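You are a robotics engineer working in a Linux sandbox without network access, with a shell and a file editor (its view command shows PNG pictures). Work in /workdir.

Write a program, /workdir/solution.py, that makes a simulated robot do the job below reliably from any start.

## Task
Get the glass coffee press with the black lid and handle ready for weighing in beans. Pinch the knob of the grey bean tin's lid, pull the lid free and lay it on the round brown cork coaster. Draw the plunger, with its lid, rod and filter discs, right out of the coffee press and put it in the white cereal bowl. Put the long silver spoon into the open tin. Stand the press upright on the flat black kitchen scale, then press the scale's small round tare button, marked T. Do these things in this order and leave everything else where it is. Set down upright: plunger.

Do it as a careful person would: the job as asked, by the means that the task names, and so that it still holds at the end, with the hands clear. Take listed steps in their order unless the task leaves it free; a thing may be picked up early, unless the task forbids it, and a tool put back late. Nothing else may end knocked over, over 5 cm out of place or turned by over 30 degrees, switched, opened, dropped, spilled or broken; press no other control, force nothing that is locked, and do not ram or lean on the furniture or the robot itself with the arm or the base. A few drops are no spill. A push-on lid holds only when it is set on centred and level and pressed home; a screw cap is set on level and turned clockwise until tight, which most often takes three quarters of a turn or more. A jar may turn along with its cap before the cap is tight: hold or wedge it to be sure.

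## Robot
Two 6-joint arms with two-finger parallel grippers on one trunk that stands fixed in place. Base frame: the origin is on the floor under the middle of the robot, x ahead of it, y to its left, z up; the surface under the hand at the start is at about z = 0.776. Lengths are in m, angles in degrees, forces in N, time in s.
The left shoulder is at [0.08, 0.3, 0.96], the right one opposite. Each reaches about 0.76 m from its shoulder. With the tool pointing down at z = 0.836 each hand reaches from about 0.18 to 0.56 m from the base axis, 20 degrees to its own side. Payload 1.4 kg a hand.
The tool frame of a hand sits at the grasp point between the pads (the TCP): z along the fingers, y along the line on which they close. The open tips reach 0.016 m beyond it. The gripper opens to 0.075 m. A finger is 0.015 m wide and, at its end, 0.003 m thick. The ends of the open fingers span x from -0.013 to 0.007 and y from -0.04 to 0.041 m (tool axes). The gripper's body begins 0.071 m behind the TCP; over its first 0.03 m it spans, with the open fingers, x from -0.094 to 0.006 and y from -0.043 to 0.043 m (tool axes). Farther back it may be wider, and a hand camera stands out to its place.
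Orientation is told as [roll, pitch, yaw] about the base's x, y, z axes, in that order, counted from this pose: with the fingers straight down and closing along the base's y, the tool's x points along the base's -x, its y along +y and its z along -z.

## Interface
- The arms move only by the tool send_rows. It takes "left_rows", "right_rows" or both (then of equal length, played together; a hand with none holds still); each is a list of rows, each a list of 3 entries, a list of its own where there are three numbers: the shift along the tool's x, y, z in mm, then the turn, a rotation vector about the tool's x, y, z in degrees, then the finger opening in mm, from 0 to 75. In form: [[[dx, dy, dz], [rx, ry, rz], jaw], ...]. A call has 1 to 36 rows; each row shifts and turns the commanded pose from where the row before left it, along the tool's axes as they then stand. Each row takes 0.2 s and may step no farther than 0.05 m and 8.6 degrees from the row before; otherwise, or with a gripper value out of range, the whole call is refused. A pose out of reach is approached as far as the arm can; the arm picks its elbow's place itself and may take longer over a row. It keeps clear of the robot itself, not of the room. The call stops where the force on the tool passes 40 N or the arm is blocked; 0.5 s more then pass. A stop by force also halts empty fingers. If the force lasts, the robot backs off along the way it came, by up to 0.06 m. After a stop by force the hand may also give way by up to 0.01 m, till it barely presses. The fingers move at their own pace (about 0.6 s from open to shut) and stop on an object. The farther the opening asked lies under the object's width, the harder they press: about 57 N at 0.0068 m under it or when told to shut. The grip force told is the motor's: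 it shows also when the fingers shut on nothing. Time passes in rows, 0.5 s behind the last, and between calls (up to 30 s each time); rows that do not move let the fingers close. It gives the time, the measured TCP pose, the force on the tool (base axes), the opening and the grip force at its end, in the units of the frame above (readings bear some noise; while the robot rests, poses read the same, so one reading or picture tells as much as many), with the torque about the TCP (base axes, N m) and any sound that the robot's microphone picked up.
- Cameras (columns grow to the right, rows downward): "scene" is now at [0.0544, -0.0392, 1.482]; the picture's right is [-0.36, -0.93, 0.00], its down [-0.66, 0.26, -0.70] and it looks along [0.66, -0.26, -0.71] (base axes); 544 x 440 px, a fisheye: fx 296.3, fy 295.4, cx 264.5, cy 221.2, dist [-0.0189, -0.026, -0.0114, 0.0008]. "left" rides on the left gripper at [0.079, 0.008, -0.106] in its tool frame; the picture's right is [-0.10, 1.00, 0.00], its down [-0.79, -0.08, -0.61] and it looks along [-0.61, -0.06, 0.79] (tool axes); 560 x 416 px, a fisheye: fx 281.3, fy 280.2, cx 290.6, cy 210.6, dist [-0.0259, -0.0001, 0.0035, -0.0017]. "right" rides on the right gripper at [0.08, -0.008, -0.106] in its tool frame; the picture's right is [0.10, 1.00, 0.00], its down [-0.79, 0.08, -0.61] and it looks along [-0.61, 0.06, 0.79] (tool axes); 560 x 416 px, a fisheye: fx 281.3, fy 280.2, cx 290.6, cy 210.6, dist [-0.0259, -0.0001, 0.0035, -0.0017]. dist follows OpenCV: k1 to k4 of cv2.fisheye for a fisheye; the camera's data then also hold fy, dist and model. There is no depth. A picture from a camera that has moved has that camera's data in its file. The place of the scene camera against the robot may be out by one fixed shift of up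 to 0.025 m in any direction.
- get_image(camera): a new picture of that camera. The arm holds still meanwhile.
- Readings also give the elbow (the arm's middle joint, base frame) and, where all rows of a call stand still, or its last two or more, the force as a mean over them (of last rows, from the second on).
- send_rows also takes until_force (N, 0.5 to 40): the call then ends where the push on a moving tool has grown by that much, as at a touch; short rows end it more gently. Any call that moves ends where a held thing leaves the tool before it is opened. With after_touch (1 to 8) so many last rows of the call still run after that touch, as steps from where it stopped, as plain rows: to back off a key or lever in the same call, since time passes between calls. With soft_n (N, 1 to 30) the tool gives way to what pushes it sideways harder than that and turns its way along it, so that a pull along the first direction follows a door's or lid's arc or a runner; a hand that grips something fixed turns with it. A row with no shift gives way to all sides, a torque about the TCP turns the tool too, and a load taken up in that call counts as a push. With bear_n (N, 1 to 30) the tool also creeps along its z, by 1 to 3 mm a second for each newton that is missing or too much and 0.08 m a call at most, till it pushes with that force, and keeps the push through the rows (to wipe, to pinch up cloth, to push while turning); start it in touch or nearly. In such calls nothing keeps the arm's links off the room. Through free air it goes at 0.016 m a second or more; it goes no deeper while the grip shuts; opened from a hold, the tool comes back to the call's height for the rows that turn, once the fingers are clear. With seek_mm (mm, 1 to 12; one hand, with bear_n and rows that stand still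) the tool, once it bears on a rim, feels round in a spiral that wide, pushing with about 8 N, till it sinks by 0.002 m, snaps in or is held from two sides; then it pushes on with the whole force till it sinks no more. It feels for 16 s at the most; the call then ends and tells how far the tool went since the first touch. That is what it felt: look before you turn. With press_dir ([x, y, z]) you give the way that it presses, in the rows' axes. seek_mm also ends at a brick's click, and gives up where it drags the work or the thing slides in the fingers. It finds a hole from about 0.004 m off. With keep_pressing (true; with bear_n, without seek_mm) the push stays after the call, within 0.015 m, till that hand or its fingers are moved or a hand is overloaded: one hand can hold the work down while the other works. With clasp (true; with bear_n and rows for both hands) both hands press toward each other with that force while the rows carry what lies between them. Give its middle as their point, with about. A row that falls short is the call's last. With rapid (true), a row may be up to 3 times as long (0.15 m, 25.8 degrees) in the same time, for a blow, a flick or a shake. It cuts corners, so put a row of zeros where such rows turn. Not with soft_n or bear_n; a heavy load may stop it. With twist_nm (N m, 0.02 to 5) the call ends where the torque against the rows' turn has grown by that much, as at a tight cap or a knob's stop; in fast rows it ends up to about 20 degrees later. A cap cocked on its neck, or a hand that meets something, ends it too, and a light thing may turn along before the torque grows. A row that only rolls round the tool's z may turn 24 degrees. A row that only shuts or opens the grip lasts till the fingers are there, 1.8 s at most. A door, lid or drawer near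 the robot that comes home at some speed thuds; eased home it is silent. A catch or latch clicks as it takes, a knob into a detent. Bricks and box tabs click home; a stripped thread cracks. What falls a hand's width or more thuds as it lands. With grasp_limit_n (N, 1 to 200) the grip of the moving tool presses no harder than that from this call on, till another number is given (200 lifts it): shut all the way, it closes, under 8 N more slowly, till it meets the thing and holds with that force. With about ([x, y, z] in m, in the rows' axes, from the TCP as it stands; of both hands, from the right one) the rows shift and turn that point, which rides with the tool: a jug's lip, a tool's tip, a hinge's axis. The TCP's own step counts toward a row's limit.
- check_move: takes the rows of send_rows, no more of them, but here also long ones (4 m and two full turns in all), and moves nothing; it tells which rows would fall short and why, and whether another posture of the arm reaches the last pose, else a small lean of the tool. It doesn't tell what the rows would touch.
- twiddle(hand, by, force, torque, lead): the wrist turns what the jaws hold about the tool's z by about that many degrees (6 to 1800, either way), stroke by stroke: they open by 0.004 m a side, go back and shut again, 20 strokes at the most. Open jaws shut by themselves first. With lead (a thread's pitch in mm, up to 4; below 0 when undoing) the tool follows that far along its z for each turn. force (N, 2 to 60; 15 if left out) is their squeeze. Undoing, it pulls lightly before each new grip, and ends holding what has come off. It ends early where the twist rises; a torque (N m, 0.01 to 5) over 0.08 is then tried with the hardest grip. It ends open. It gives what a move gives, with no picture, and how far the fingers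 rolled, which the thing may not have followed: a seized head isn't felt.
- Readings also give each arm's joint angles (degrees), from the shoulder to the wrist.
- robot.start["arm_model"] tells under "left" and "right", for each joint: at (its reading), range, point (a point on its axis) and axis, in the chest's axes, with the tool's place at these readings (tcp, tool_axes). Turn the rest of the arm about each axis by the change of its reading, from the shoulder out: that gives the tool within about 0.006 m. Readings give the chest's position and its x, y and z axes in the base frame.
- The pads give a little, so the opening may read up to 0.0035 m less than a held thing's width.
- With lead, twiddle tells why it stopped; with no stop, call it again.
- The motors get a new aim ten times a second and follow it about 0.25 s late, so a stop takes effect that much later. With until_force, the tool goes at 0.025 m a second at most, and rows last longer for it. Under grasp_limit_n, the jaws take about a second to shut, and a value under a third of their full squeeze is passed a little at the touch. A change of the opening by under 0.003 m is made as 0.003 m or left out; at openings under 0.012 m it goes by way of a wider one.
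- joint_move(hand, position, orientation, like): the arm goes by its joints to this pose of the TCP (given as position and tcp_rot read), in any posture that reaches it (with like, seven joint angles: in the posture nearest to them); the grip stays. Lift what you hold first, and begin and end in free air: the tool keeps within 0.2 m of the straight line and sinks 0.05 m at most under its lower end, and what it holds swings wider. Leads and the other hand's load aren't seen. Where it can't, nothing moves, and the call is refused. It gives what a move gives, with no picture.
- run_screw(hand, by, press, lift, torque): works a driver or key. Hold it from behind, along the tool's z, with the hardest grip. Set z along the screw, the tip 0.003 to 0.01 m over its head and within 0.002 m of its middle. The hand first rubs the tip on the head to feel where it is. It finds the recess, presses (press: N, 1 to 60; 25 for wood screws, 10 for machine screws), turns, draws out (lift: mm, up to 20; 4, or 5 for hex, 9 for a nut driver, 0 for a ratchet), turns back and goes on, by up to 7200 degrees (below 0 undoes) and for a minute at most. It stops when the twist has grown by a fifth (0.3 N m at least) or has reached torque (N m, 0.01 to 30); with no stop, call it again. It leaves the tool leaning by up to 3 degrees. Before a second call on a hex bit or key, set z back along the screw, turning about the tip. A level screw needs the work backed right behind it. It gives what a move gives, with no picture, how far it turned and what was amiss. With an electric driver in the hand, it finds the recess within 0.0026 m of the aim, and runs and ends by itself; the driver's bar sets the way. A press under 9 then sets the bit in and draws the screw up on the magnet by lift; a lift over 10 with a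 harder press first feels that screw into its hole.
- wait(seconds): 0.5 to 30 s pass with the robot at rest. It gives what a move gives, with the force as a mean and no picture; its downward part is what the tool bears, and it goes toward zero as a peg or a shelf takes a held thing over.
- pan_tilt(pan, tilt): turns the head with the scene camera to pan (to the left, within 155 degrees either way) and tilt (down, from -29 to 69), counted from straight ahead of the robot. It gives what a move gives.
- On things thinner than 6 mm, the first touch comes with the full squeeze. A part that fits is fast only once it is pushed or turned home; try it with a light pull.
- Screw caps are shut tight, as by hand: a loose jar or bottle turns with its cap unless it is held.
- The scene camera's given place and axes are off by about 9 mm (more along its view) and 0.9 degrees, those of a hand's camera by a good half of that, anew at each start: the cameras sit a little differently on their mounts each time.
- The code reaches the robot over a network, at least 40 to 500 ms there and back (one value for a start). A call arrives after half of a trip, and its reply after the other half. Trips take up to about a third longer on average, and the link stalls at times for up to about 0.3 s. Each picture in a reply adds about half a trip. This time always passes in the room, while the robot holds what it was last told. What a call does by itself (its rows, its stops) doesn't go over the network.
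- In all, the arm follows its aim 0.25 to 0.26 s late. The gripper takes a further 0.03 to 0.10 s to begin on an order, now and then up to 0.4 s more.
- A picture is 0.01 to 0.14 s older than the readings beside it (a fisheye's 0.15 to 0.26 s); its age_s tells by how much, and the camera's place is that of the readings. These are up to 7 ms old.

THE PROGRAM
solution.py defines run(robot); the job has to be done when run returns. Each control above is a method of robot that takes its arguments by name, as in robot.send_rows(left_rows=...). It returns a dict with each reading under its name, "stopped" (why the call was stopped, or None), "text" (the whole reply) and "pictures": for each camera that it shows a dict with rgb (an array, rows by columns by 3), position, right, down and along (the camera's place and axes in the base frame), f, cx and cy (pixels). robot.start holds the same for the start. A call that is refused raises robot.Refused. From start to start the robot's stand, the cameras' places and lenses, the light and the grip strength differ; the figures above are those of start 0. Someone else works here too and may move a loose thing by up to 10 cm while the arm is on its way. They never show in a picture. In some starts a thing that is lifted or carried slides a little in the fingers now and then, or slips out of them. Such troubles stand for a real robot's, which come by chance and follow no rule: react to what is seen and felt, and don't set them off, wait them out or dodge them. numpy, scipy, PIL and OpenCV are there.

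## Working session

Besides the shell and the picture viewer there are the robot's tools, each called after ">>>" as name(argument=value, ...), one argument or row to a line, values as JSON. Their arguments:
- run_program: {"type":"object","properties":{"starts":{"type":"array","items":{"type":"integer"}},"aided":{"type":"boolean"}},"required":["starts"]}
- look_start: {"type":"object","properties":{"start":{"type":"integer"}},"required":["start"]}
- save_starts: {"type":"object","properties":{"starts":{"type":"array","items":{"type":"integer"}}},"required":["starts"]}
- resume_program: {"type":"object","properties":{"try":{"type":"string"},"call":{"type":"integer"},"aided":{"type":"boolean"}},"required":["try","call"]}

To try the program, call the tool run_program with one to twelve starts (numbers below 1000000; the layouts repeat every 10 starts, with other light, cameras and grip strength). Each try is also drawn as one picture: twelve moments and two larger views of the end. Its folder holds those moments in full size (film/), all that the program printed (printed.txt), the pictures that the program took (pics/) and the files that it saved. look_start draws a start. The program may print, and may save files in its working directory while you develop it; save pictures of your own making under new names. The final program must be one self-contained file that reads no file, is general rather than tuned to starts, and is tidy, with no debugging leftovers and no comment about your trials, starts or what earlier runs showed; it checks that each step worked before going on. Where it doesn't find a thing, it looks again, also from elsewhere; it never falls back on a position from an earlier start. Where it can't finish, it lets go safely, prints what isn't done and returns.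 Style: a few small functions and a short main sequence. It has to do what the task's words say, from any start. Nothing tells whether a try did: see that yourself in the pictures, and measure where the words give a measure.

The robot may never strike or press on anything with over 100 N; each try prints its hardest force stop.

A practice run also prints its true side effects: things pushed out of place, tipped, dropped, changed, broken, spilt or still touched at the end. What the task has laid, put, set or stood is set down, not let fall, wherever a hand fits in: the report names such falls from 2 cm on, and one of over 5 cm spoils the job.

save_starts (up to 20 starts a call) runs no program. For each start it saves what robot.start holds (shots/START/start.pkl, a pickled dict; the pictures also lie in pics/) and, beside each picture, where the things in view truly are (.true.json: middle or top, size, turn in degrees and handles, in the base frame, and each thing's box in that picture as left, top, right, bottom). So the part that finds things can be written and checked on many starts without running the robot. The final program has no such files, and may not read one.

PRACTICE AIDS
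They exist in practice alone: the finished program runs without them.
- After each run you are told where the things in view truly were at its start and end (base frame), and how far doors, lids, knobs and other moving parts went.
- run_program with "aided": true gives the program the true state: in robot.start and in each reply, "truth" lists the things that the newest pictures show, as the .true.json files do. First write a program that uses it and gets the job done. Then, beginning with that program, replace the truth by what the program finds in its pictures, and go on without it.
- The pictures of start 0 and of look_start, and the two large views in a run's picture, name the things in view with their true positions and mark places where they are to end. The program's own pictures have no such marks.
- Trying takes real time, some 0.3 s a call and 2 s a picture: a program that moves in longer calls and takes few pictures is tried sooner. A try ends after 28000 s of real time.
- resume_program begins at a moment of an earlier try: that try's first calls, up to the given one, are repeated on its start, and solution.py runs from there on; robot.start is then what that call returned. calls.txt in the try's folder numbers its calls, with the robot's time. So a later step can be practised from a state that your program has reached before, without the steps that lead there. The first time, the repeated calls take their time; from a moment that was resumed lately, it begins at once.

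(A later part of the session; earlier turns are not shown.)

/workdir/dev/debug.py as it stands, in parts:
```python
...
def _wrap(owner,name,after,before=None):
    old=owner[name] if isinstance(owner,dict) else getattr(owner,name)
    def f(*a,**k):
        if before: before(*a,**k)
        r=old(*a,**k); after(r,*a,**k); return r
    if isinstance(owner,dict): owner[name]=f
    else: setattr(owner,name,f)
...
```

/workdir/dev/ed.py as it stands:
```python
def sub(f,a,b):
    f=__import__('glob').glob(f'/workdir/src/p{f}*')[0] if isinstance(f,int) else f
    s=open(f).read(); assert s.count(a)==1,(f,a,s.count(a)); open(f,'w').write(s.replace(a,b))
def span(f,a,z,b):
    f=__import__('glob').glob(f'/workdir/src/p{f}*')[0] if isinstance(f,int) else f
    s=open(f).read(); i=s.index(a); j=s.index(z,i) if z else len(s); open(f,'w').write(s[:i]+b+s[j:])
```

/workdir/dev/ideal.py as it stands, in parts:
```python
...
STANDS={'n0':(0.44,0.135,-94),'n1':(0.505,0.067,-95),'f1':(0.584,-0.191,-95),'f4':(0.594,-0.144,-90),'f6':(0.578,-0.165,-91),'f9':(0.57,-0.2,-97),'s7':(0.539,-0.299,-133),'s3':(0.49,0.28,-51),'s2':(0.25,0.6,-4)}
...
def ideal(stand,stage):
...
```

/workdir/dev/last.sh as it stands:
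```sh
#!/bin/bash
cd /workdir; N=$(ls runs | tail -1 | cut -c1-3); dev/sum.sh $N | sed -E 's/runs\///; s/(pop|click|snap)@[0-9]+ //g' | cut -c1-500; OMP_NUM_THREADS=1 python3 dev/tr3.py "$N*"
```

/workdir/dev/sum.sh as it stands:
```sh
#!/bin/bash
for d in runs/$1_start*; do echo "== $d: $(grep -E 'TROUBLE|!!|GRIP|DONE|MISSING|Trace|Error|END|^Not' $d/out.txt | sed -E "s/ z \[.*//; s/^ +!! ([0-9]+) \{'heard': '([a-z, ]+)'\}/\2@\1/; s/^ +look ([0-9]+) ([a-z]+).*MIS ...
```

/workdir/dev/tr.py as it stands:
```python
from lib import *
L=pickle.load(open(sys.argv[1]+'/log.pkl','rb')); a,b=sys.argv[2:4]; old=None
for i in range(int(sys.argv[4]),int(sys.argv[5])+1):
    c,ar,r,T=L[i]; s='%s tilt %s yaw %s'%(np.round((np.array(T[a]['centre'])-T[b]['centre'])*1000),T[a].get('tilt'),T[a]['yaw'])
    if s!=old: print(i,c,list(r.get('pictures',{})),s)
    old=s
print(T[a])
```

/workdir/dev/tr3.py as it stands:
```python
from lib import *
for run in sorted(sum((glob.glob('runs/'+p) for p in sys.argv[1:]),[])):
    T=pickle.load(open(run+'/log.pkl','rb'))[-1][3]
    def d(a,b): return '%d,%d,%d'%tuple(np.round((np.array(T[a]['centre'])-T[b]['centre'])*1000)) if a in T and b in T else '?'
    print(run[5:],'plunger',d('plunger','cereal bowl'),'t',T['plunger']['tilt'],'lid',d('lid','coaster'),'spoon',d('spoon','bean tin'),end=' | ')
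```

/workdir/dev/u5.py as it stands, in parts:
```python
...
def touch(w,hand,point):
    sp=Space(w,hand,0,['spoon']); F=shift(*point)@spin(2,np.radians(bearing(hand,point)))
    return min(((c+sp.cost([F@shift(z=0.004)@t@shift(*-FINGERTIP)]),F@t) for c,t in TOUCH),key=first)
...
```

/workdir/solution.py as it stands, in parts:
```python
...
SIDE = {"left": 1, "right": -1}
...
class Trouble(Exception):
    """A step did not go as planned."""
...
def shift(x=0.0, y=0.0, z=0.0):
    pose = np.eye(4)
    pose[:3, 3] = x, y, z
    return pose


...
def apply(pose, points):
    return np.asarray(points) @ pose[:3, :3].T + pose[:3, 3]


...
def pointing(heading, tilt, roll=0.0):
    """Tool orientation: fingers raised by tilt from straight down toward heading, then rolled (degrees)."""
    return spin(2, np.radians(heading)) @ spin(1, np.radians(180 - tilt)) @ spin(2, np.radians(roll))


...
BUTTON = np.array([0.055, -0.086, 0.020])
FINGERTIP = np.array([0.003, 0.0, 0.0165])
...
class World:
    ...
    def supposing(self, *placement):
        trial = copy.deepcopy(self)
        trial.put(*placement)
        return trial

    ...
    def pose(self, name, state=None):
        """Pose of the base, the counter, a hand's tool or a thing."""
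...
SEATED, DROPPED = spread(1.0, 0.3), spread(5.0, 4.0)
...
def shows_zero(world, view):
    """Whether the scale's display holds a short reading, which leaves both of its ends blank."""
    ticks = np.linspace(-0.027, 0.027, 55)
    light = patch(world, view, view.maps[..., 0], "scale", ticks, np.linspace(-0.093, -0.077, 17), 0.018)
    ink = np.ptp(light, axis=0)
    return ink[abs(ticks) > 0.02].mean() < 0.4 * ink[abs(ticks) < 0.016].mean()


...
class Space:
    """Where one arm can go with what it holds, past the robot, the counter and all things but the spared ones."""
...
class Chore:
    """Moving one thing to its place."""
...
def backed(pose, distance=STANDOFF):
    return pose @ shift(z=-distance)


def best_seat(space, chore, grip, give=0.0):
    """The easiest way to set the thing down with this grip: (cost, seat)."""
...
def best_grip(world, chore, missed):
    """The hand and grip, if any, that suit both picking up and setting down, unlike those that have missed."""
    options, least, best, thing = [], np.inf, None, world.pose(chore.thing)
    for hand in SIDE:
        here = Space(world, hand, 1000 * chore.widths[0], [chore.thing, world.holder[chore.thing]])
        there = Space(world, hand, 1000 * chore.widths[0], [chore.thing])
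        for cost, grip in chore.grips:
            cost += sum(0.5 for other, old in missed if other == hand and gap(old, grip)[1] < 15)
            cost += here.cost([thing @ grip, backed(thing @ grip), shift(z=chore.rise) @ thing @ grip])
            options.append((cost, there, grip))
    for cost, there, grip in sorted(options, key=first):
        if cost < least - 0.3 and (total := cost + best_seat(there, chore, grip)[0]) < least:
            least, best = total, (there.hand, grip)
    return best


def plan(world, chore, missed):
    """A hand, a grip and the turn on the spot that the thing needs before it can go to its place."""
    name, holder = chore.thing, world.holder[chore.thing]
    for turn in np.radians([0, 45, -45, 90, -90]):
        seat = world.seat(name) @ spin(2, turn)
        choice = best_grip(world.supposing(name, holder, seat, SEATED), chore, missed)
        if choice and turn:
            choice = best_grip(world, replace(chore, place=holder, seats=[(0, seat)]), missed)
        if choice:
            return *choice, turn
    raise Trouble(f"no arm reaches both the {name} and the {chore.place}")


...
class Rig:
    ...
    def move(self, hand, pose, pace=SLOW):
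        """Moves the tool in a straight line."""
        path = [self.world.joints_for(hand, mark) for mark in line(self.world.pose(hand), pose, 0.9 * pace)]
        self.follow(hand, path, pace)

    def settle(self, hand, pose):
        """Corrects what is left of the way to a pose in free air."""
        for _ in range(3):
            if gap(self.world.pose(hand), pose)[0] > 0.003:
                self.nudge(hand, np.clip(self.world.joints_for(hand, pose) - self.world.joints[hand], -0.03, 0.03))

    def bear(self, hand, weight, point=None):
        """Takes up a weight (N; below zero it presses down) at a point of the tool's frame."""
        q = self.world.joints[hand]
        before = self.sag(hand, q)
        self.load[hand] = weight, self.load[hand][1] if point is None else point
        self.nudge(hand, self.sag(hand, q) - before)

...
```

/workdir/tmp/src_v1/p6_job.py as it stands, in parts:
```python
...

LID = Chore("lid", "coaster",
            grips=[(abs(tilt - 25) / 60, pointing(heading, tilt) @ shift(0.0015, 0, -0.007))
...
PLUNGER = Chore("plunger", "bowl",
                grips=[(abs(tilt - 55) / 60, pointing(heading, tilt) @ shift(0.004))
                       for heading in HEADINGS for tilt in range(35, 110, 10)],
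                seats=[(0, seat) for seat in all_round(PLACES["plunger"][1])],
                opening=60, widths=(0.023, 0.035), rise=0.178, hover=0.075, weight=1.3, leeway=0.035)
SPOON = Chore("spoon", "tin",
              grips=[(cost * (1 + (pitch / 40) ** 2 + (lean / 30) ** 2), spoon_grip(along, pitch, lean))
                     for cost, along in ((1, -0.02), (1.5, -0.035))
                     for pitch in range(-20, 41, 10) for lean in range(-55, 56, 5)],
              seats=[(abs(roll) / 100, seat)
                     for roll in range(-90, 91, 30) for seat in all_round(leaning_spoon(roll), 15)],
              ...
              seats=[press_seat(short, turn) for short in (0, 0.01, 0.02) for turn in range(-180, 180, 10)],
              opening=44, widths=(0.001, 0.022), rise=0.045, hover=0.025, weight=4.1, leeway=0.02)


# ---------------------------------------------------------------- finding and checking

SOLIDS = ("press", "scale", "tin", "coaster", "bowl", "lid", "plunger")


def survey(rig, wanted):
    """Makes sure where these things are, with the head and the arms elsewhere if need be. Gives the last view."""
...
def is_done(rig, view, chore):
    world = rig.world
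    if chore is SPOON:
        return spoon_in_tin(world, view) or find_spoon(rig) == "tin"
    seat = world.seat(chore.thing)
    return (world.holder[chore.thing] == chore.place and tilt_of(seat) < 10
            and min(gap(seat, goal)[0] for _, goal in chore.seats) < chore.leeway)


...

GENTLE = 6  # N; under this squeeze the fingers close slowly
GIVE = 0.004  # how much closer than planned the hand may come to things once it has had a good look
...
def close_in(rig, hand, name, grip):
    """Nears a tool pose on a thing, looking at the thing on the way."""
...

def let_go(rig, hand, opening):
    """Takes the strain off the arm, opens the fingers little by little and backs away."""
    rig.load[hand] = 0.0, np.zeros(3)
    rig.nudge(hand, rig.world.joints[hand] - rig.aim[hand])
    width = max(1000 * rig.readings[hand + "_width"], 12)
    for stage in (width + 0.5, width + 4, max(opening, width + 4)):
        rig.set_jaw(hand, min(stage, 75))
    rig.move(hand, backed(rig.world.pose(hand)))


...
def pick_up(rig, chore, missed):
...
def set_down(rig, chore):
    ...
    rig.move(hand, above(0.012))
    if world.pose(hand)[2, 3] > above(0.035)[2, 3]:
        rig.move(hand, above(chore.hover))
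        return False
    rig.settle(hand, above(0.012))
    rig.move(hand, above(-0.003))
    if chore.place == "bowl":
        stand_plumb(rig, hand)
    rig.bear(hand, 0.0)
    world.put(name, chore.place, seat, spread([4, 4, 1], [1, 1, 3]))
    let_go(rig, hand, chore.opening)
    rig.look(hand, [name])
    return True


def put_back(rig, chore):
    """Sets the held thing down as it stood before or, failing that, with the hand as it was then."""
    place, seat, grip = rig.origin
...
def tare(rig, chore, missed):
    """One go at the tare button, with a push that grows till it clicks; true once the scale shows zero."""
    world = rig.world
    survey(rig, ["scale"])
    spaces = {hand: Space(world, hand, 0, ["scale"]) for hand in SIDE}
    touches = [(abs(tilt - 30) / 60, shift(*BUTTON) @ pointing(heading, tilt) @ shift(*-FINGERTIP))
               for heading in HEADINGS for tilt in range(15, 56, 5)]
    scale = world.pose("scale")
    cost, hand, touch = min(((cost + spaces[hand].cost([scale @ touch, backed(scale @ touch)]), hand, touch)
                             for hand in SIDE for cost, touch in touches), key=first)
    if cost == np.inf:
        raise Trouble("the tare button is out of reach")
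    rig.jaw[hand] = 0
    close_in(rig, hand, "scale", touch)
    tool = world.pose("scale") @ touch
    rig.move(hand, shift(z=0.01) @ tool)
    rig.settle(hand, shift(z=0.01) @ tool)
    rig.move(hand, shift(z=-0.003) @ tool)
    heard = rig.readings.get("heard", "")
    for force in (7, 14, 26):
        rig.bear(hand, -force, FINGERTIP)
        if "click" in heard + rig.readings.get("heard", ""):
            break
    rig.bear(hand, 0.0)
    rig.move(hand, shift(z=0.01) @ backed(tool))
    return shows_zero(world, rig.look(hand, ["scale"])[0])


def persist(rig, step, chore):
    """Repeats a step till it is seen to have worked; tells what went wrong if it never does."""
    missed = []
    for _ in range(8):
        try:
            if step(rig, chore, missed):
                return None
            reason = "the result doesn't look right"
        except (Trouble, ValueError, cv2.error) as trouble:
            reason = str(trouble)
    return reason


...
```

```bash
cd /workdir && cat dev/ed.py && cat > dev/e10.py <<'E'
from ed import *
sub(4,'''    """The hand and grip, if any, that suit both picking up and setting down, unlike those that have missed."""
''','''    """The (cost, hand, grip) that suits both picking up and setting down, unlike the grips that have missed."""
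''')
sub(4,"options, least, best, thing = [], np.inf, None, world.pose(chore.thing)","options, best, thing = [], (np.inf, None, None), world.pose(chore.thing)")
sub(4,'''        if cost < least - 0.3 and (total := cost + best_seat(there, chore, grip)[0]) < least:
            least, best = total, (there.hand, grip)
    return best
''','''        if cost < best[0] - 0.3:
            best = min(best, (cost + best_seat(there, chore, grip)[0], there.hand, grip), key=first)
    return best


def best_stroke(world, name, strokes):
    """The easiest (cost, hand, stroke) for shut fingers; a stroke is a row of tool poses on a thing."""
    thing, spaces = world.pose(name), [Space(world, hand, 0, [name]) for hand in SIDE]
    return min(((cost + space.cost([*thing @ stroke, *backed(thing @ stroke)]), space.hand, stroke)
                for space in spaces for cost, stroke in strokes), key=first)
''')
sub(4,'''        choice = best_grip(world.supposing(name, holder, seat, SEATED), chore, missed)
        if choice and turn:
            choice = best_grip(world, replace(chore, place=holder, seats=[(0, seat)]), missed)
        if choice:
            return *choice, turn
''','''        cost, hand, grip = best_grip(world.supposing(name, holder, seat, SEATED), chore, missed)
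        if cost < np.inf and turn:
            cost, hand, grip = best_grip(world, replace(chore, place=holder, seats=[(0, seat)]), missed)
        if cost < np.inf:
            return hand, grip, turn
''')
sub(6,'''                grips=[(abs(tilt - 55) / 60, pointing(heading, tilt) @ shift(0.004))
                       for heading in HEADINGS for tilt in range(35, 110, 10)],
''','''                grips=[(abs(tilt - 55) / 60 + 200 * short, pointing(heading, tilt) @ shift(0.004, 0, -short))
                       for heading in HEADINGS for tilt in range(35, 110, 10) for short in (0, 0.009)],
''')
sub(6,'''LID = Chore("lid"''','''def touching(point, *orientation):
    return shift(*point) @ pointing(*orientation) @ shift(*-FINGERTIP)


LID = Chore("lid"''')
sub(6,'''weight=4.1, leeway=0.02)
''','''weight=4.1, leeway=0.02)
TAPS = [(abs(tilt - 30) / 60, [touching(BUTTON, heading, tilt)]) for heading in HEADINGS for tilt in range(15, 56, 5)]
SWEEPS = [((tilt + abs(skew)) / 60, [touching([along, side * y, 0.004], side * 90 + skew, tilt - steeper, roll)
                                     for y, steeper in ((0.014, 0), (-0.046, 10))])
          for along in (-0.075, -0.045) for side in (-1, 1) for roll in (-90, 90)
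          for skew in range(-45, 46, 15) for tilt in range(25, 66, 5)]
''')
sub(6,'''def let_go(rig''','''def touch(rig, hand, name, pose):
    """Lowers the shut fingers to a tool pose on a thing."""
    rig.jaw[hand] = 0
    close_in(rig, hand, name, pose)
    tool = rig.world.pose(name) @ pose
    rig.move(hand, shift(z=0.01) @ tool)
    rig.settle(hand, shift(z=0.01) @ tool)
    rig.move(hand, shift(z=-0.003) @ tool)


def lift_off(rig, hand):
    rig.bear(hand, 0.0)
    rig.move(hand, shift(z=0.012) @ backed(rig.world.pose(hand)))


def draw_near(rig, missed):
    """Sweeps the spoon's handle toward the robot if it lies awkwardly for a grip, and tells whether it did."""
    cost, hand, stroke = best_stroke(rig.world, "spoon", SWEEPS)
    if cost == np.inf or best_grip(rig.world, SPOON, missed)[0] < AWKWARD:
        return False
    touch(rig, hand, "spoon", stroke[0])
    with suppress(Trouble):
        rig.bear(hand, -2.0, FINGERTIP)
        rig.move(hand, rig.world.pose("spoon") @ stroke[1])
    lift_off(rig, hand)
    return True


def let_go(rig''')
sub(6,'''GENTLE = 6''','''AWKWARD = 7.5  # cost of a grip at the edge of the arm's reach
GENTLE = 6''')
sub(6,'''            return True
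        pick_up(rig, chore, missed)
''','''            return True
        if chore is SPOON and draw_near(rig, missed):
            return False
        pick_up(rig, chore, missed)
''')
span(6,'''    world = rig.world
    survey(rig, ["scale"])''','''    heard = rig''','''    survey(rig, ["scale"])
    cost, hand, (tap,) = best_stroke(rig.world, "scale", TAPS)
    if cost == np.inf:
        raise Trouble("the tare button is out of reach")
    touch(rig, hand, "scale", tap)
''')
sub(6,'''    rig.bear(hand, 0.0)
    rig.move(hand, shift(z=0.01) @ backed(tool))
    return shows_zero(world,''','''    lift_off(rig, hand)
    return shows_zero(rig.world,''')
E
cd dev && python3 e10.py && cd .. && sed -n '/^def tare/,/^def persist/p' src/p6_job.py; cat >> dev/debug.py <<'E'
_wrap(_G,'best_stroke',lambda r,w,n,s:print('  stroke',n,round(r[0],2),r[1],np.round(r[2][0][:3,2],2),np.round(apply(r[2][0],FINGERTIP),3)))
_wrap(_G,'best_grip',lambda r,w,c,m:print('  grip cost',c.thing,round(r[0],2),r[1]))
_wrap(_G,'draw_near',lambda r,*a:print('GRIP sweep swept') if r else 0)
E
cat src/p*.py dev/debug.py > solution.py; python3 -c "import solution"; cat > dev/u9.py <<'E'
from ideal import *
for k in STANDS:
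    w=ideal(k,2); print(k,best_grip(w,SPOON,[])[:2],best_stroke(w,'spoon',SWEEPS)[:2],best_stroke(ideal(k,4),'scale',TAPS)[:2])
E
OMP_NUM_THREADS=1 python3 dev/u9.py
```

```text
def sub(f,a,b):
    f=__import__('glob').glob(f'/workdir/src/p{f}*')[0] if isinstance(f,int) else f
    s=open(f).read(); assert s.count(a)==1,(f,a,s.count(a)); open(f,'w').write(s.replace(a,b))
def span(f,a,z,b):
    f=__import__('glob').glob(f'/workdir/src/p{f}*')[0] if isinstance(f,int) else f
    s=open(f).read(); i=s.index(a); j=s.index(z,i) if z else len(s); open(f,'w').write(s[:i]+b+s[j:])
def tare(rig, chore, missed):
    """One go at the tare button, with a push that grows till it clicks; true once the scale shows zero."""
    survey(rig, ["scale"])
    cost, hand, (tap,) = best_stroke(rig.world, "scale", TAPS)
    if cost == np.inf:
        raise Trouble("the tare button is out of reach")
    touch(rig, hand, "scale", tap)
    heard = rig.readings.get("heard", "")
    for force in (7, 14, 26):
        rig.bear(hand, -force, FINGERTIP)
        if "click" in heard + rig.readings.get("heard", ""):
            break
    lift_off(rig, hand)
    return shows_zero(rig.world, rig.look(hand, ["scale"])[0])


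def persist(rig, step, chore):
n0 (np.float64(2.536524131102743), 'left') (np.float64(1.4878786894597764), 'left') (np.float64(0.21929054586419783), 'right')
n1 (np.float64(2.6569115391159492), 'left') (np.float64(1.5457419816936362), 'left') (np.float64(0.2756520052923546), 'right')
f1 (np.float64(5.714536652309111), 'left') (np.float64(2.416514944008539), 'left') (np.float64(0.5161670389239711), 'right')
f4 (np.float64(5.146662274498825), 'left') (np.float64(2.1894538417592035), 'left') (np.float64(0.6141856681353415), 'right')
f6 (np.float64(5.306972244589559), 'left') (np.float64(2.1884100126349644), 'left') (np.float64(0.5467547619480233), 'right')
f9 (np.float64(5.62278722254679), 'left') (np.float64(2.393074155537998), 'left') (np.float64(0.4412634455807327), 'right')
s7 (inf, None) (np.float64(2.7076499300534693), 'right') (np.float64(0.20932764522357222), 'right')
s3 (np.float64(3.0032420933055817), 'left') (np.float64(1.4472321750126895), 'left') (np.float64(0.7336858601975192), 'left')
s2 (np.float64(2.672638309606704), 'left') (np.float64(1.496178700009112), 'left') (np.float64(0.24964997118898855), 'left')
```

```bash
cd /workdir && sed -i 's/    for _ in range(8):/    for _ in range(10):/' src/p6_job.py && cat src/p*.py dev/debug.py > solution.py && grep -n "range(10)" solution.py
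```

```text
1363:    for _ in range(10):
```

>>> run_program(
  starts=[307,27,103,1083],
  aided=true,
)

```text
start 307: the program ran to its end; ended at 404 s after 200 calls; force stops 0; side effects: none; picture: runs/049_start307/film.png
truly, at the start (base frame, m): bean tin middle [0.539, -0.299, 0.827], turned -133.0 degrees; plunger middle [0.389, -0.459, 0.905], turned -133.0 degrees; cereal bowl middle [0.288, -0.611, 0.816], turned -133.0 degrees; spoon middle [0.686, -0.258, 0.79], turned -133.0 degrees; coffee press middle [0.371, -0.479, 0.868], turned -133.0 degrees; kitchen scale pan top [0.611, -0.571, 0.8], turned -133.0 degrees; kitchen scale tare button middle [0.497, -0.54, 0.801], slid to -0.0 (shut 0.0, open 0.002); mug middle [0.118, -0.794, 0.829], turned 167.0 degrees; kettle switch middle [0.262, -0.795, 0.82], turned to 0.0 degrees (shut 0.0, open 14.0); top cutlery unit drawer middle [0.241, -0.763, 0.662], slid to 0.0 (shut 0.0, open 0.437); kettle middle [0.327, -0.87, 0.895], turned -153.0 degrees; kettle base middle [0.355, -0.856, 0.793], turned -153.0 degrees; kettle lid middle [0.353, -0.858, 0.996], turned to -0.0 degrees (shut 0.0, open 82.0); mug middle [-0.054, -0.891, 0.829], turned -133.0 degrees; second cutlery unit drawer middle [0.241, -0.763, 0.533], slid to 0.0 (shut 0.0, open 0.437); kitchen scale middle [0.598, -0.558, 0.791], turned -133.0 degrees
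truly, at the end (base frame, m): bean tin middle [0.539, -0.297, 0.827], turned -134.0 degrees; plunger middle [0.289, -0.612, 0.898], turned -160.0 degrees; cereal bowl middle [0.288, -0.611, 0.816], turned -133.0 degrees; spoon middle [0.558, -0.277, 0.857], turned -126.0 degrees; coffee press middle [0.598, -0.59, 0.886], turned -133.0 degrees; kitchen scale pan top [0.611, -0.571, 0.8], turned -133.0 degrees; kitchen scale tare button middle [0.497, -0.54, 0.801], slid to -0.0 (shut 0.0, open 0.002); kettle lid middle [0.353, -0.858, 0.996], turned to -0.0 degrees (shut 0.0, open 82.0); kettle switch middle [0.262, -0.795, 0.82], turned to 0.0 degrees (shut 0.0, open 14.0); mug middle [0.118, -0.794, 0.829], turned 167.0 degrees; kettle middle [0.327, -0.87, 0.895], turned -153.0 degrees
truly, parts that move: kitchen scale tare button slides from 0 (shut) to 2 (open) mm: -0 at the start, -0 to 2 on the way, -0 at the end; kettle switch turns from 0 (shut) to 14 (open) degrees: 0 at the start, 0 to 0 on the way, 0 at the end; top cutlery unit drawer slides from 0 (shut) to 437 (open) mm: 0 at the start, 0 to 0 on the way, 0 at the end; kettle lid turns from 0 (shut) to 82 (open) degrees: -0 at the start, -0 to -0 on the way, -0 at the end; second cutlery unit drawer slides from 0 (shut) to 437 (open) mm: 0 at the start, 0 to 0 on the way, 0 at the end; dry goods cupboard door turns from 0 (shut) to 90 (open) degrees: 0 at the start, 0 to 0 on the way, 0 at the end

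start 27: the program ran to its end; ended at 566 s after 292 calls; force stops 0; side effects: none; picture: runs/049_start27/film.png
truly, at the start (base frame, m): bean tin middle [0.539, -0.299, 0.827], turned -133.0 degrees; plunger middle [0.389, -0.459, 0.905], turned -133.0 degrees; cereal bowl middle [0.288, -0.611, 0.816], turned -133.0 degrees; spoon middle [0.686, -0.258, 0.791], turned -133.0 degrees; coffee press middle [0.371, -0.479, 0.868], turned -133.0 degrees; kitchen scale pan top [0.611, -0.571, 0.8], turned -133.0 degrees; kitchen scale tare button middle [0.497, -0.54, 0.801], slid to -0.0 (shut 0.0, open 0.002); mug middle [0.118, -0.794, 0.829], turned 167.0 degrees; kettle switch middle [0.262, -0.795, 0.82], turned to 0.0 degrees (shut 0.0, open 14.0); top cutlery unit drawer middle [0.241, -0.763, 0.662], slid to 0.0 (shut 0.0, open 0.437); kettle middle [0.327, -0.87, 0.896], turned -153.0 degrees; kettle base middle [0.355, -0.856, 0.793], turned -153.0 degrees; kettle lid middle [0.353, -0.858, 0.996], turned to -0.0 degrees (shut 0.0, open 82.0); mug middle [-0.054, -0.891, 0.829], turned -133.0 degrees; second cutlery unit drawer middle [0.241, -0.763, 0.533], slid to 0.0 (shut 0.0, open 0.437); kitchen scale middle [0.598, -0.558, 0.791], turned -133.0 degrees
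truly, at the end (base frame, m): bean tin middle [0.534, -0.299, 0.827], turned -133.0 degrees; plunger middle [0.289, -0.613, 0.898], turned -160.0 degrees; cereal bowl middle [0.288, -0.611, 0.816], turned -133.0 degrees; spoon middle [0.561, -0.286, 0.859], turned -147.0 degrees; coffee press middle [0.598, -0.59, 0.886], turned -133.0 degrees; kitchen scale pan top [0.611, -0.571, 0.8], turned -133.0 degrees; kitchen scale tare button middle [0.497, -0.54, 0.801], slid to -0.0 (shut 0.0, open 0.002); kettle lid middle [0.353, -0.858, 0.996], turned to -0.0 degrees (shut 0.0, open 82.0); kettle switch middle [0.262, -0.795, 0.82], turned to 0.0 degrees (shut 0.0, open 14.0); mug middle [0.118, -0.794, 0.829], turned 167.0 degrees; kettle middle [0.327, -0.87, 0.896], turned -153.0 degrees
truly, parts that move: kitchen scale tare button slides from 0 (shut) to 2 (open) mm: -0 at the start, -0 to 2 on the way, -0 at the end; kettle switch turns from 0 (shut) to 14 (open) degrees: 0 at the start, 0 to 0 on the way, 0 at the end; top cutlery unit drawer slides from 0 (shut) to 437 (open) mm: 0 at the start, 0 to 0 on the way, 0 at the end; kettle lid turns from 0 (shut) to 82 (open) degrees: -0 at the start, -0 to -0 on the way, -0 at the end; second cutlery unit drawer slides from 0 (shut) to 437 (open) mm: 0 at the start, 0 to 0 on the way, 0 at the end; dry goods cupboard door turns from 0 (shut) to 90 (open) degrees: 0 at the start, 0 to 0 on the way, 0 at the end; microwave door turns from 0 (shut) to 100 (open) degrees: 0 at the start, 0 to 0 on the way, 0 at the end; coffee stock cupboard door turns from 0 (shut) to 90 (open) degrees: 0 at the start, 0 to 0 on the way, 0 at the end

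start 103: the program ran to its end; ended at 396 s after 197 calls; force stops 0; side effects: none; picture: runs/049_start103/film.png
truly, at the start (base frame, m): bean tin middle [0.491, 0.282, 0.826], turned -51.0 degrees; plunger middle [0.631, 0.112, 0.905], turned -51.0 degrees; cereal bowl middle [0.768, -0.008, 0.815], turned -51.0 degrees; spoon middle [0.471, 0.434, 0.79], turned -51.0 degrees; coffee press middle [0.648, 0.092, 0.868], turned -51.0 degrees; kitchen scale pan top [0.77, 0.317, 0.799], turned -51.0 degrees; kitchen scale tare button middle [0.725, 0.209, 0.8], slid to -0.0 (shut 0.0, open 0.002); clear plastic bag middle [0.232, 0.755, 0.782], its own corners [[0.028, 0.772, 0.783], [0.263, 0.548, 0.783], [0.441, 0.734, 0.784], [0.206, 0.959, 0.783]], 100% lying open; coaster middle [0.349, 0.321, 0.784], turned -51.0 degrees; saucer middle [0.011, 0.917, 0.792], turned 29.0 degrees; lid middle [0.491, 0.282, 0.879], turned -51.0 degrees
truly, at the end (base frame, m): bean tin middle [0.492, 0.283, 0.826], turned -50.0 degrees; plunger middle [0.764, -0.009, 0.898], turned -69.0 degrees; cereal bowl middle [0.768, -0.008, 0.815], turned -51.0 degrees; spoon middle [0.521, 0.288, 0.86], turned 166.0 degrees; coffee press middle [0.757, 0.297, 0.886], turned -141.0 degrees; kitchen scale pan top [0.77, 0.317, 0.799], turned -51.0 degrees; kitchen scale tare button middle [0.725, 0.209, 0.8], slid to -0.0 (shut 0.0, open 0.002); lid middle [0.351, 0.322, 0.809], turned -40.0 degrees; coaster middle [0.35, 0.321, 0.784], turned -50.0 degrees; clear plastic bag middle [0.232, 0.755, 0.782], its own corners [[0.028, 0.772, 0.783], [0.263, 0.548, 0.783], [0.441, 0.734, 0.784], [0.206, 0.959, 0.783]], 100% lying open
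truly, parts that move: kitchen scale tare button slides from 0 (shut) to 2 (open) mm: -0 at the start, -0 to 2 on the way, -0 at the end; kettle switch turns from 0 (shut) to 14 (open) degrees: 0 at the start, 0 to 0 on the way, 0 at the end; kettle lid turns from 0 (shut) to 82 (open) degrees: -0 at the start, -0 to -0 on the way, -0 at the end; top cutlery unit drawer slides from 0 (shut) to 437 (open) mm: 0 at the start, 0 to 0 on the way, 0 at the end; second cutlery unit drawer slides from 0 (shut) to 437 (open) mm: 0 at the start, 0 to 0 on the way, 0 at the end

start 1083: the program ran to its end; ended at 398 s after 219 calls; force stops 0; side effects: none; picture: runs/049_start1083/film.png
truly, at the start (base frame, m): bean tin middle [0.491, 0.282, 0.827], turned -51.0 degrees; plunger middle [0.631, 0.112, 0.905], turned -51.0 degrees; cereal bowl middle [0.768, -0.008, 0.816], turned -51.0 degrees; spoon middle [0.471, 0.434, 0.79], turned -51.0 degrees; coffee press middle [0.648, 0.092, 0.868], turned -51.0 degrees; kitchen scale pan top [0.77, 0.317, 0.8], turned -51.0 degrees; clear plastic bag middle [0.232, 0.755, 0.782], its own corners [[0.028, 0.772, 0.784], [0.263, 0.548, 0.783], [0.441, 0.734, 0.784], [0.206, 0.959, 0.784]], 100% lying open; coaster middle [0.349, 0.321, 0.785], turned -51.0 degrees; saucer middle [0.011, 0.917, 0.792], turned 29.0 degrees; lid middle [0.491, 0.282, 0.88], turned -51.0 degrees
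truly, at the end (base frame, m): bean tin middle [0.49, 0.282, 0.827], turned -51.0 degrees; plunger middle [0.769, -0.008, 0.898], turned -69.0 degrees; cereal bowl middle [0.768, -0.008, 0.816], turned -51.0 degrees; spoon middle [0.519, 0.287, 0.857], turned 175.0 degrees; coffee press middle [0.755, 0.297, 0.886], turned -141.0 degrees; kitchen scale pan top [0.77, 0.317, 0.8], turned -51.0 degrees; kitchen scale tare button middle [0.725, 0.209, 0.801], slid to -0.0 (shut 0.0, open 0.002); lid middle [0.352, 0.322, 0.809], turned -41.0 degrees; coaster middle [0.35, 0.321, 0.785], turned -51.0 degrees; clear plastic bag middle [0.232, 0.755, 0.782], its own corners [[0.028, 0.772, 0.784], [0.263, 0.548, 0.783], [0.441, 0.734, 0.784], [0.206, 0.959, 0.784]], 100% lying open
truly, parts that move: kitchen scale tare button slides from 0 (shut) to 2 (open) mm: -0 at the start, -0 to 2 on the way, -0 at the end; kettle switch turns from 0 (shut) to 14 (open) degrees: 0 at the start, 0 to 0 on the way, 0 at the end; kettle lid turns from 0 (shut) to 82 (open) degrees: -0 at the start, -0 to -0 on the way, -0 at the end; top cutlery unit drawer slides from 0 (shut) to 437 (open) mm: 0 at the start, 0 to 0 on the way, 0 at the end
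```

```bash
cd /workdir && dev/last.sh
```

```text
== 049_start103: l [lid] r [plunger] l [spoon] r l [press] [tare] END cpu 40 
== 049_start1083: l [lid] r [plunger] l [spoon] r miss35right T: the press isn't where it was miss36scene r l [press] [tare] END cpu 55 
== 049_start27: r [lid] r [plunger] s r T: this grip doesn't reach the spoon s r [spoon] r [press] [tare] END cpu 103 
== 049_start307: r [lid] r [plunger] s r [spoon] r [press] [tare] END cpu 42 
049_start103 plunger -4,-1,83 t 5 lid 1,1,25 spoon 29,5,34 | 049_start1083 plunger 1,0,82 t 1 lid 2,1,24 spoon 29,5,30 | 049_start27 plunger 1,-2,82 t 2 lid 1,4,25 spoon 27,13,32 | 049_start307 plunger 1,-1,82 t 1 lid 1,0,24 spoon 19,20,30 | 
```

```bash
cd /workdir && sed -n '/DONE plunger/,/DONE spoon/p' runs/049_start27/out.txt | grep -vE 'look|search|route' | cut -c1-150 | head -70; OMP_NUM_THREADS=1 python3 dev/tr.py runs/049_start27 spoon "bean tin" 80 240 | cut -c1-100 | head -24
```

```text
DONE plunger
  spoon True 0.70 (0,7,-5 y3)
  not yet spoon
  stroke spoon 2.76 right [-0.5   0.5  -0.71] [-0.045  0.014  0.004]
  grip cost spoon inf None
    . reach 93 r 172.3 err [ 0  1 -1] 0.3 lag [-0.1 -0.5 -0.6  0.7 -0.4  0.2] Fz 2.3 w 0.0 q [ 12  39  91   8  95 -87]
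  spoon True 0.83 (-1,8,-5 y0)
    . reach 95 r 174.2 err [-2 -1  0] 0.1 lag [ 0.1 -1.1  1.5  0.  -0.3 -0.3] Fz 0.9 w 0.0 q [ 12  57  73   8  97 -85]
  spoon True 0.66 (0,7,-5 y0)
    . move 97 r 177.0 err [0 0 2] 0.2 lag [ 0.2 -0.9  0.9 -0.8  0.4  0.4] Fz 2.8 w 0.0 q [ 11  68  56  14  96 -85]
    . settle 97 r 177.0 err [0 0 2] 0.2 lag [ 0.2 -0.9  0.9 -0.8  0.4  0.4] Fz 2.8 w 0.0 q [ 11  68  56  14  96 -85]
    . move 98 r 178.6 err [3 0 7] 0.7 lag [ 0.1 -0.8 -0.3  0.8  0.3  0.1] Fz 1.7 w 0.0 q [ 11  69  55  13  96 -86]
    . bear 99 r 179.7 -2.0 lag [ 0.1 -1.6 -0.9 -1.2  0.8 -0.2] Fz 2.0 w 0.0 q [ 11  69  55  12  96 -86]
    . move 100 r 182.7 err [ 5 -4  2] 1.6 lag [-0.5 -0.1 -0.1 -3.4  1.1 -0.9] Fz -0.1 w 0.0 q [ 15  66  54  26  99 -81]
    . bear 101 r 183.7 0.0 lag [-0.4  0.9 -0.2 -0.9  0.4 -0.6] Fz -0.7 w 0.0 q [ 16  66  54  27  99 -81]
    . move 102 r 186.5 err [-2 -1 -4] 0.7 lag [-0.3  0.9 -0.6 -0.1 -0.5 -0.3] Fz -1.9 w 0.0 q [ 16  55  65  28  99 -80]
GRIP sweep swept
  spoon True 0.61 (7,23,-7 y3)
  not yet spoon
  stroke spoon 2.44 right [-0.32  0.56 -0.77] [-0.045  0.014  0.004]
  grip cost spoon 6.31 right
  grip cost spoon 6.31 right
GRIP spoon right z [-0.    0.71 -0.71] turn 0.0 cpu 49
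    . reach 131 r 256.2 err [0 0 1] 0.7 lag [ 0.2 -1.1  1.4 -0.5 -0.4  0.4] Fz 2.0 w 0.032 q [ 29  54  59  41 128 -41]
  spoon True 0.67 (8,23,-7 y0)
    . reach 133 r 258.1 err [-1 -2  2] 0.7 lag [ 0.1 -0.5 -0.2  0.5  0.5  0.2] Fz 1.1 w 0.032 q [ 23  71  40  42 126 -46]
  spoon True 0.66 (7,23,-7 y0)
TROUBLE this grip doesn't reach the spoon
  spoon True 0.60 (8,12,-6 y3)
  not yet spoon
  stroke spoon 2.41 right [-0.32  0.56 -0.77] [-0.045  0.014  0.004]
  grip cost spoon 7.84 right
    . reach 151 r 297.6 err [-1  4 -2] 0.5 lag [ 0.1 -0.6  0.8  0.  -0.4  0.3] Fz -0.3 w 0.0 q [ 20  39  85  20 103 -76]
  spoon True 0.67 (4,15,-6 y3)
    . reach 153 r 299.5 err [1 0 0] 0.4 lag [ 0.2 -0.5  0.4  0.3  0.3 -0. ] Fz 1.8 w 0.0 q [ 18  55  72  16 102 -77]
  spoon True 0.65 (4,15,-6 y0)
    . move 155 r 302.0 err [-1 -1  1] 0.3 lag [ 0.2 -0.9  0.7 -0.3 -0.4 -0.2] Fz 1.1 w 0.0 q [ 17  65  57  22 103 -76]
    . settle 155 r 302.0 err [-1 -1  1] 0.3 lag [ 0.2 -0.9  0.7 -0.3 -0.4 -0.2] Fz 1.1 w 0.0 q [ 17  65  57  22 103 -76]
    . move 156 r 303.6 err [2 1 5] 0.6 lag [ 0.1 -0.8 -0.   0.7 -0.1  0.2] Fz 1.3 w 0.0 q [ 17  66  57  20 103 -76]
    . bear 157 r 304.8 -2.0 lag [ 0.1 -1.3 -0.7 -0.8  0.5 -0.1] Fz 2.3 w 0.0 q [ 17  66  57  20 103 -76]
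    . move 158 r 307.7 err [ 2 -2 -2] 0.5 lag [-0.4  0.  -0.  -2.5  1.4 -0.8] Fz -0.8 w 0.0 q [ 21  63  58  33 102 -71]
    . bear 159 r 308.7 0.0 lag [-0.2  0.8  0.1 -0.8  0.7 -0.1] Fz -3.4 w 0.0 q [ 21  63  57  34 102 -70]
    . move 160 r 311.5 err [-2  2 -4] 0.5 lag [-0.   0.9 -0.4 -0.5 -0.4  0.1] Fz -1.1 w 0.0 q [ 22  54  64  37 103 -69]
GRIP sweep swept
  spoon True 0.58 (4,12,-6 y2 t0/14)
  not yet spoon
  stroke spoon inf left [-0.3  -0.3  -0.91] [-0.075 -0.014  0.004]
  grip cost spoon 2.92 right
GRIP spoon right z [-0.17  0.34 -0.93] turn 0.0 cpu 99
    . reach 215 r 453.9 err [1 3 2] 0.6 lag [ 0.2 -0.6  0.1  0.6  0.1  0.6] Fz -2.9 w 0.032 q [ 15  44  60  56  90 -69]
  spoon True 0.64 (4,12,-6 y2 t0/14)
    . reach 217 r 455.8 err [1 0 3] 0.5 lag [ 0.3 -1.1  0.8  0.2  0.5  0.3] Fz 0.2 w 0.032 q [ 15  54  59  46  89 -69]
  spoon True 0.64 (4,12,-6 y2 t0/14)
    . move 219 r 458.8 err [ 5 -1  8] 1.5 lag [ 0.1 -1.3  0.6 -0.3  0.5 -0.1] Fz 1.6 w 0.032 q [ 15  62  53  43  89 -69]
    . bear 220 r 459.7 -2.5 lag [-0.1 -2.2 -0.1 -1.5  0.6 -0.4] Fz 4.4 w 0.0318 q [ 15  62  53  43  89 -69]
    . steer [-4.  1. -0.] [0.6269, -0.1904, 0.801] [5.1, 0.5, 2.9]
    . steer [-4.  1. -0.] [0.6266, -0.1895, 0.8006] [5.5, 1.2, 2.7]
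    . steer [ 0.  0. -6.] [0.6266, -0.1895, 0.8003] [6.8, 2.2, 6.1]
    . set_jaw 224 r 466.0 0 lag [-0.1 -1.5 -0.9 -1.6  0.6 -0.7] Fz 4.9 w 0.0024 q [ 15  61  57  40  89 -69]
    . set_jaw 225 r 467.4 0 lag [-0.  -1.5 -1.  -1.6  0.7 -0.7] Fz 2.6 w 0.0018 q [ 15  61  57  40  89 -69]
    . bear 226 r 468.4 0.3 lag [-0.1 -0.3 -0.6 -0.4  0.2 -0.4] Fz 0.4 w 0.0018 q [ 15  61  56  40  89 -69]
    . move 227 r 470.6 err [ 1  0 -5] 0.3 lag [-0.1  1.1  0.9 -1.4  0.3 -0. ] Fz -3.4 w 0.0018 q [ 15  59  53  45  89 -68]
    . set_jaw 228 r 471.9 0 lag [-0.1  1.1  0.9 -1.4  0.3 -0. ] Fz -3.1 w 0.0018 q [ 15  59  53  45  89 -68]
    . reach 230 r 476.6 err [ 0 -1 -2] 0.3 lag [ 0.2  0.8 -0.2  0.8 -0.  -0.3] Fz -1.0 w 0.0018 q [  5  13 122 -32  92 -24]
    . move 233 r 478.2 err [-1  1 -2] 0.5 lag [0.3 0.8 0.5 0.4 0.5 0.1] Fz -2.1 w 0.0018 q [  5  13 122 -31  92 -24]
    . move 234 r 482.4 err [ 0  0 -3] 0.5 lag [ 0.2 -0.3 -0.4  1.2  0.2  0.2] Fz 1.5 w 0.0018 q [  4  27 132 -55  91 -25]
    . settle 234 r 482.4 err [ 0  0 -3] 0.5 lag [ 0.2 -0.3 -0.4  1.2  0.2  0.2] Fz 1.5 w 0.0018 q [  4  27 132 -55  91 -25]
    . move 235 r 483.7 err [ 1 -1  1] 0.2 lag [ 0.  -0.6 -0.5  0.9 -0.1 -0.1] Fz 4.2 w 0.0018 q [  4  30 132 -59  91 -25]
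    . bear 236 r 484.7 0.0 lag [ 0.1 -0.5 -0.4  0.1  0.1 -0.1] Fz 3.0 w 0.0018 q [  4  30 132 -59  91 -25]
    . set_jaw 238 r 487.3 12.5 lag [-0.  -0.   0.  -0.2 -0.1  0. ] Fz 1.2 w 0.0128 q [  4  30 132 -60  91 -25]
80 get_image ['scene'] [147.  40. -36.] tilt 0 yaw -133.0
99 send_rows [] [148.  40. -36.] tilt 5 yaw -133.0
100 send_rows [] [111.  67. -36.] tilt 0 yaw -124.0
101 send_rows [] [110.  67. -36.] tilt 0 yaw -124.0
102 send_rows [] [108.  67. -36.] tilt 0 yaw -123.0
156 send_rows [] [108.  68. -36.] tilt 3 yaw -122.0
157 send_rows [] [109.  67. -36.] tilt 14 yaw -123.0
158 send_rows [] [ 77.  84. -36.] tilt 14 yaw -104.0
159 send_rows [] [ 77.  85. -36.] tilt 14 yaw -103.0
160 send_rows [] [ 74.  85. -36.] tilt 14 yaw -101.0
220 send_rows [] [ 74.  85. -36.] tilt 14 yaw -102.0
221 send_rows [] [ 75.  85. -36.] tilt 14 yaw -102.0
224 send_rows [] [ 79.  88. -32.] tilt 65 yaw -111.0
227 send_rows [] [79. 88. -3.] tilt 65 yaw -111.0
230 send_rows [] [ 33.  18. 151.] tilt 75 yaw -153.0
234 send_rows [] [23. 11. 54.] tilt 74 yaw -152.0
235 send_rows [] [23.  9. 43.] tilt 75 yaw -152.0
236 send_rows [] [23.  9. 42.] tilt 74 yaw -152.0
238 send_rows [] [30. 11. 36.] tilt 65 yaw -154.0
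239 send_rows [] [30. 11. 35.] tilt 61 yaw -154.0
240 send_rows [] [29. 14. 34.] tilt 54 yaw -149.0
{'name': 'spoon', 'centre': [0.563, -0.285, 0.861], 'size': [0.189, 0.039, 0.018], 'yaw': -149.0, 't
```

```bash
cd /workdir && sed -n '/GRIP plunger/,/DONE plunger/p' runs/049_start103/out.txt | grep -vE 'search|route' | cut -c1-170 | sed -E 's/(lid|tin|scale|press):[^ ]*( y-?[0-9]+\))? ?//g' | tail -36; OMP_NUM_THREADS=1 python3 dev/tr.py runs/049_start103 plunger "cereal bowl" 45 90 | cut -c1-100 | head -24
```

```text
GRIP plunger right z [0.   0.97 0.26] turn 0.0 cpu 18
    . reach 43 r 88.9 err [ 0 -3 -5] 1.1 lag [ 0.1 -0.7  0.3  1.1  0.7 -0.3] Fz 1.4 w 0.0598 q [ 31  43 119 -87  82   2]
  look 9 right right:0.92/106 plunger:0.75/96(8,-6,0) 
    . reach 45 r 92.7 err [1 2 2] 0.2 lag [-0.  -0.6 -0.1 -0.   0.   0.3] Fz 1.7 w 0.0598 q [ 35  47 100 -76  86   1]
  look 10 right right:0.91/106 plunger:0.86/57(10,-6,0) 
    . move 47 r 96.1 err [ 0 -1  2] 0.4 lag [ 0.2 -0.9  0.5 -0.4  0.6 -0.1] Fz 1.5 w 0.0598 q [ 35  53  84 -67  84   1]
    . settle 47 r 96.1 err [ 0 -1  2] 0.4 lag [ 0.2 -0.9  0.5 -0.4  0.6 -0.1] Fz 1.5 w 0.0598 q [ 35  53  84 -67  84   1]
    . set_jaw 48 r 99.7 0 lag [ 0.1 -0.5  0.3 -0.5  0.2 -0.1] Fz 1.1 w 0.0311 q [ 35  54  84 -67  84   1]
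    . set_jaw 49 r 101.3 0 lag [ 0.1 -0.5  0.3 -0.4  0.2 -0.1] Fz 1.1 w 0.0304 q [ 35  54  84 -67  84   1]
    . bear 50 r 102.7 1.3 lag [ 0.1  0.1  0.7  1.3  0.1 -0.2] Fz 1.0 w 0.0304 q [ 35  54  84 -67  84   1]
    . move 51 r 109.6 err [ 1  0 -5] 0.4 lag [ 0.1  1.5  1.2  1.1  0.  -0.3] Fz -2.2 w 0.0304 q [ 35  40  67 -35  84   1]
    . set_jaw 52 r 111.2 0 lag [-0.   1.5  1.2  1.   0.  -0.3] Fz -3.5 w 0.0304 q [ 35  40  67 -35  84   1]
  look 11 right plunger:0.90/79(14,-8,1) 
    . reach 54 r 116.2 err [ 0 -4  7] 1.0 lag [-0.  -0.5  1.4  1.4 -0.3  0.5] Fz -1.2 w 0.0304 q [ 22  62  51 -43  91  -1]
  look 12 right plunger:0.90/79(13,-10,0) 
  look 13 scene plunger:0.98/25(14,-10,0) bowl:0.70/48(12,-10,1) 
    . move 57 r 118.8 err [-1  1  0] 0.2 lag [-0.1 -0.2  1.3  1.3  0.5  0.3] Fz -1.8 w 0.0304 q [ 23  62  51 -42  91  -1]
    . move 58 r 122.2 err [ 0  0 -1] 0.3 lag [ 0.1 -0.1  0.3  2.4  0.3  0.2] Fz 0.0 w 0.0304 q [ 23  67  55 -51  90  -1]
    . settle 58 r 122.2 err [ 0  0 -1] 0.3 lag [ 0.1 -0.1  0.3  2.4  0.3  0.2] Fz 0.0 w 0.0304 q [ 23  67  55 -51  90  -1]
    . move 59 r 124.0 err [-1  0  8] 0.8 lag [-0.  -0.6  0.8  1.9  0.1  0.2] Fz 0.4 w 0.0304 q [ 23  68  55 -54  90  -1]
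    . bear 60 r 126.0 -2.5 lag [-0.1 -1.8 -0.9 -2.9 -0.3  0.3] Fz 3.6 w 0.0304 q [ 23  69  55 -53  90  -1]
    . bed_in 61 r 131.8 None lag [ 0.  -1.9 -0.2 -4.1 -0.   0.5] Fz 3.4 w 0.0304 q [ 23  69  56 -54  90   0]
  look 14 right plunger:0.84/77(11,-9,-3) 
    . bear 63 r 133.8 0.0 lag [-0.  -0.7  0.7 -0.9  0.   0.5] Fz 1.2 w 0.0304 q [ 23  69  56 -55  90   0]
    . set_jaw 65 r 136.6 30.9 lag [-0.   0.   0.1 -0.  -0.1  0.1] Fz 0.3 w 0.0311 q [ 23  69  56 -55  90   0]
    . set_jaw 66 r 138.2 34.4 lag [-0.   0.   0.1 -0.  -0.   0. ] Fz -0.9 w 0.0343 q [ 23  69  56 -55  90   0]
    . set_jaw 67 r 140.0 60 lag [-0.   0.   0.1 -0.  -0.1  0.1] Fz 1.2 w 0.0602 q [ 23  69  56 -55  90   0]
    . move 68 r 142.8 err [ 0  1 -6] 0.7 lag [-0.1  1.  -0.4  0.9 -0.3  0.2] Fz -2.1 w 0.0602 q [ 23  61  77 -67  90   0]
  released lid(6,-2,1) plunger(17,-8,-1 t0/5) press(9,-7,0 y0) scale(14,-5,1 y0) tin(9,-5,1) coaster(7,-2,1) bowl(12,-10,1)
  look 15 right right:0.78/106 plunger:0.83/89(11,-8,-2 t3/5) 
  look 16 scene plunger:0.86/98(10,-10,-2 t3/5) bowl:0.89/47(12,-10,0) 
DONE plunger
45 send_rows [] [-137.  120.   90.] tilt 0 yaw -51.0
48 send_rows [] [-139.  123.   90.] tilt 0 yaw -51.0
51 send_rows [] [-140.  121.  261.] tilt 0 yaw -51.0
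54 send_rows [] [ -1.  -3. 164.] tilt 1 yaw -71.0
57 send_rows [] [ -2.  -2. 158.] tilt 0 yaw -70.0
58 send_rows [] [-1. -2. 93.] tilt 0 yaw -70.0
59 send_rows [] [ 0. -1. 88.] tilt 1 yaw -70.0
60 send_rows [] [ 0.  0. 83.] tilt 0 yaw -70.0
61 send_rows [] [-1.  0. 83.] tilt 1 yaw -70.0
65 send_rows [] [ 0.  0. 83.] tilt 1 yaw -70.0
68 send_rows [] [-5. -2. 83.] tilt 5 yaw -69.0
69 get_image ['right'] [-4. -1. 83.] tilt 5 yaw -69.0
{'name': 'plunger', 'centre': [0.764, -0.009, 0.898], 'size': [0.098, 0.098, 0.202], 'yaw': -69.0, '
```

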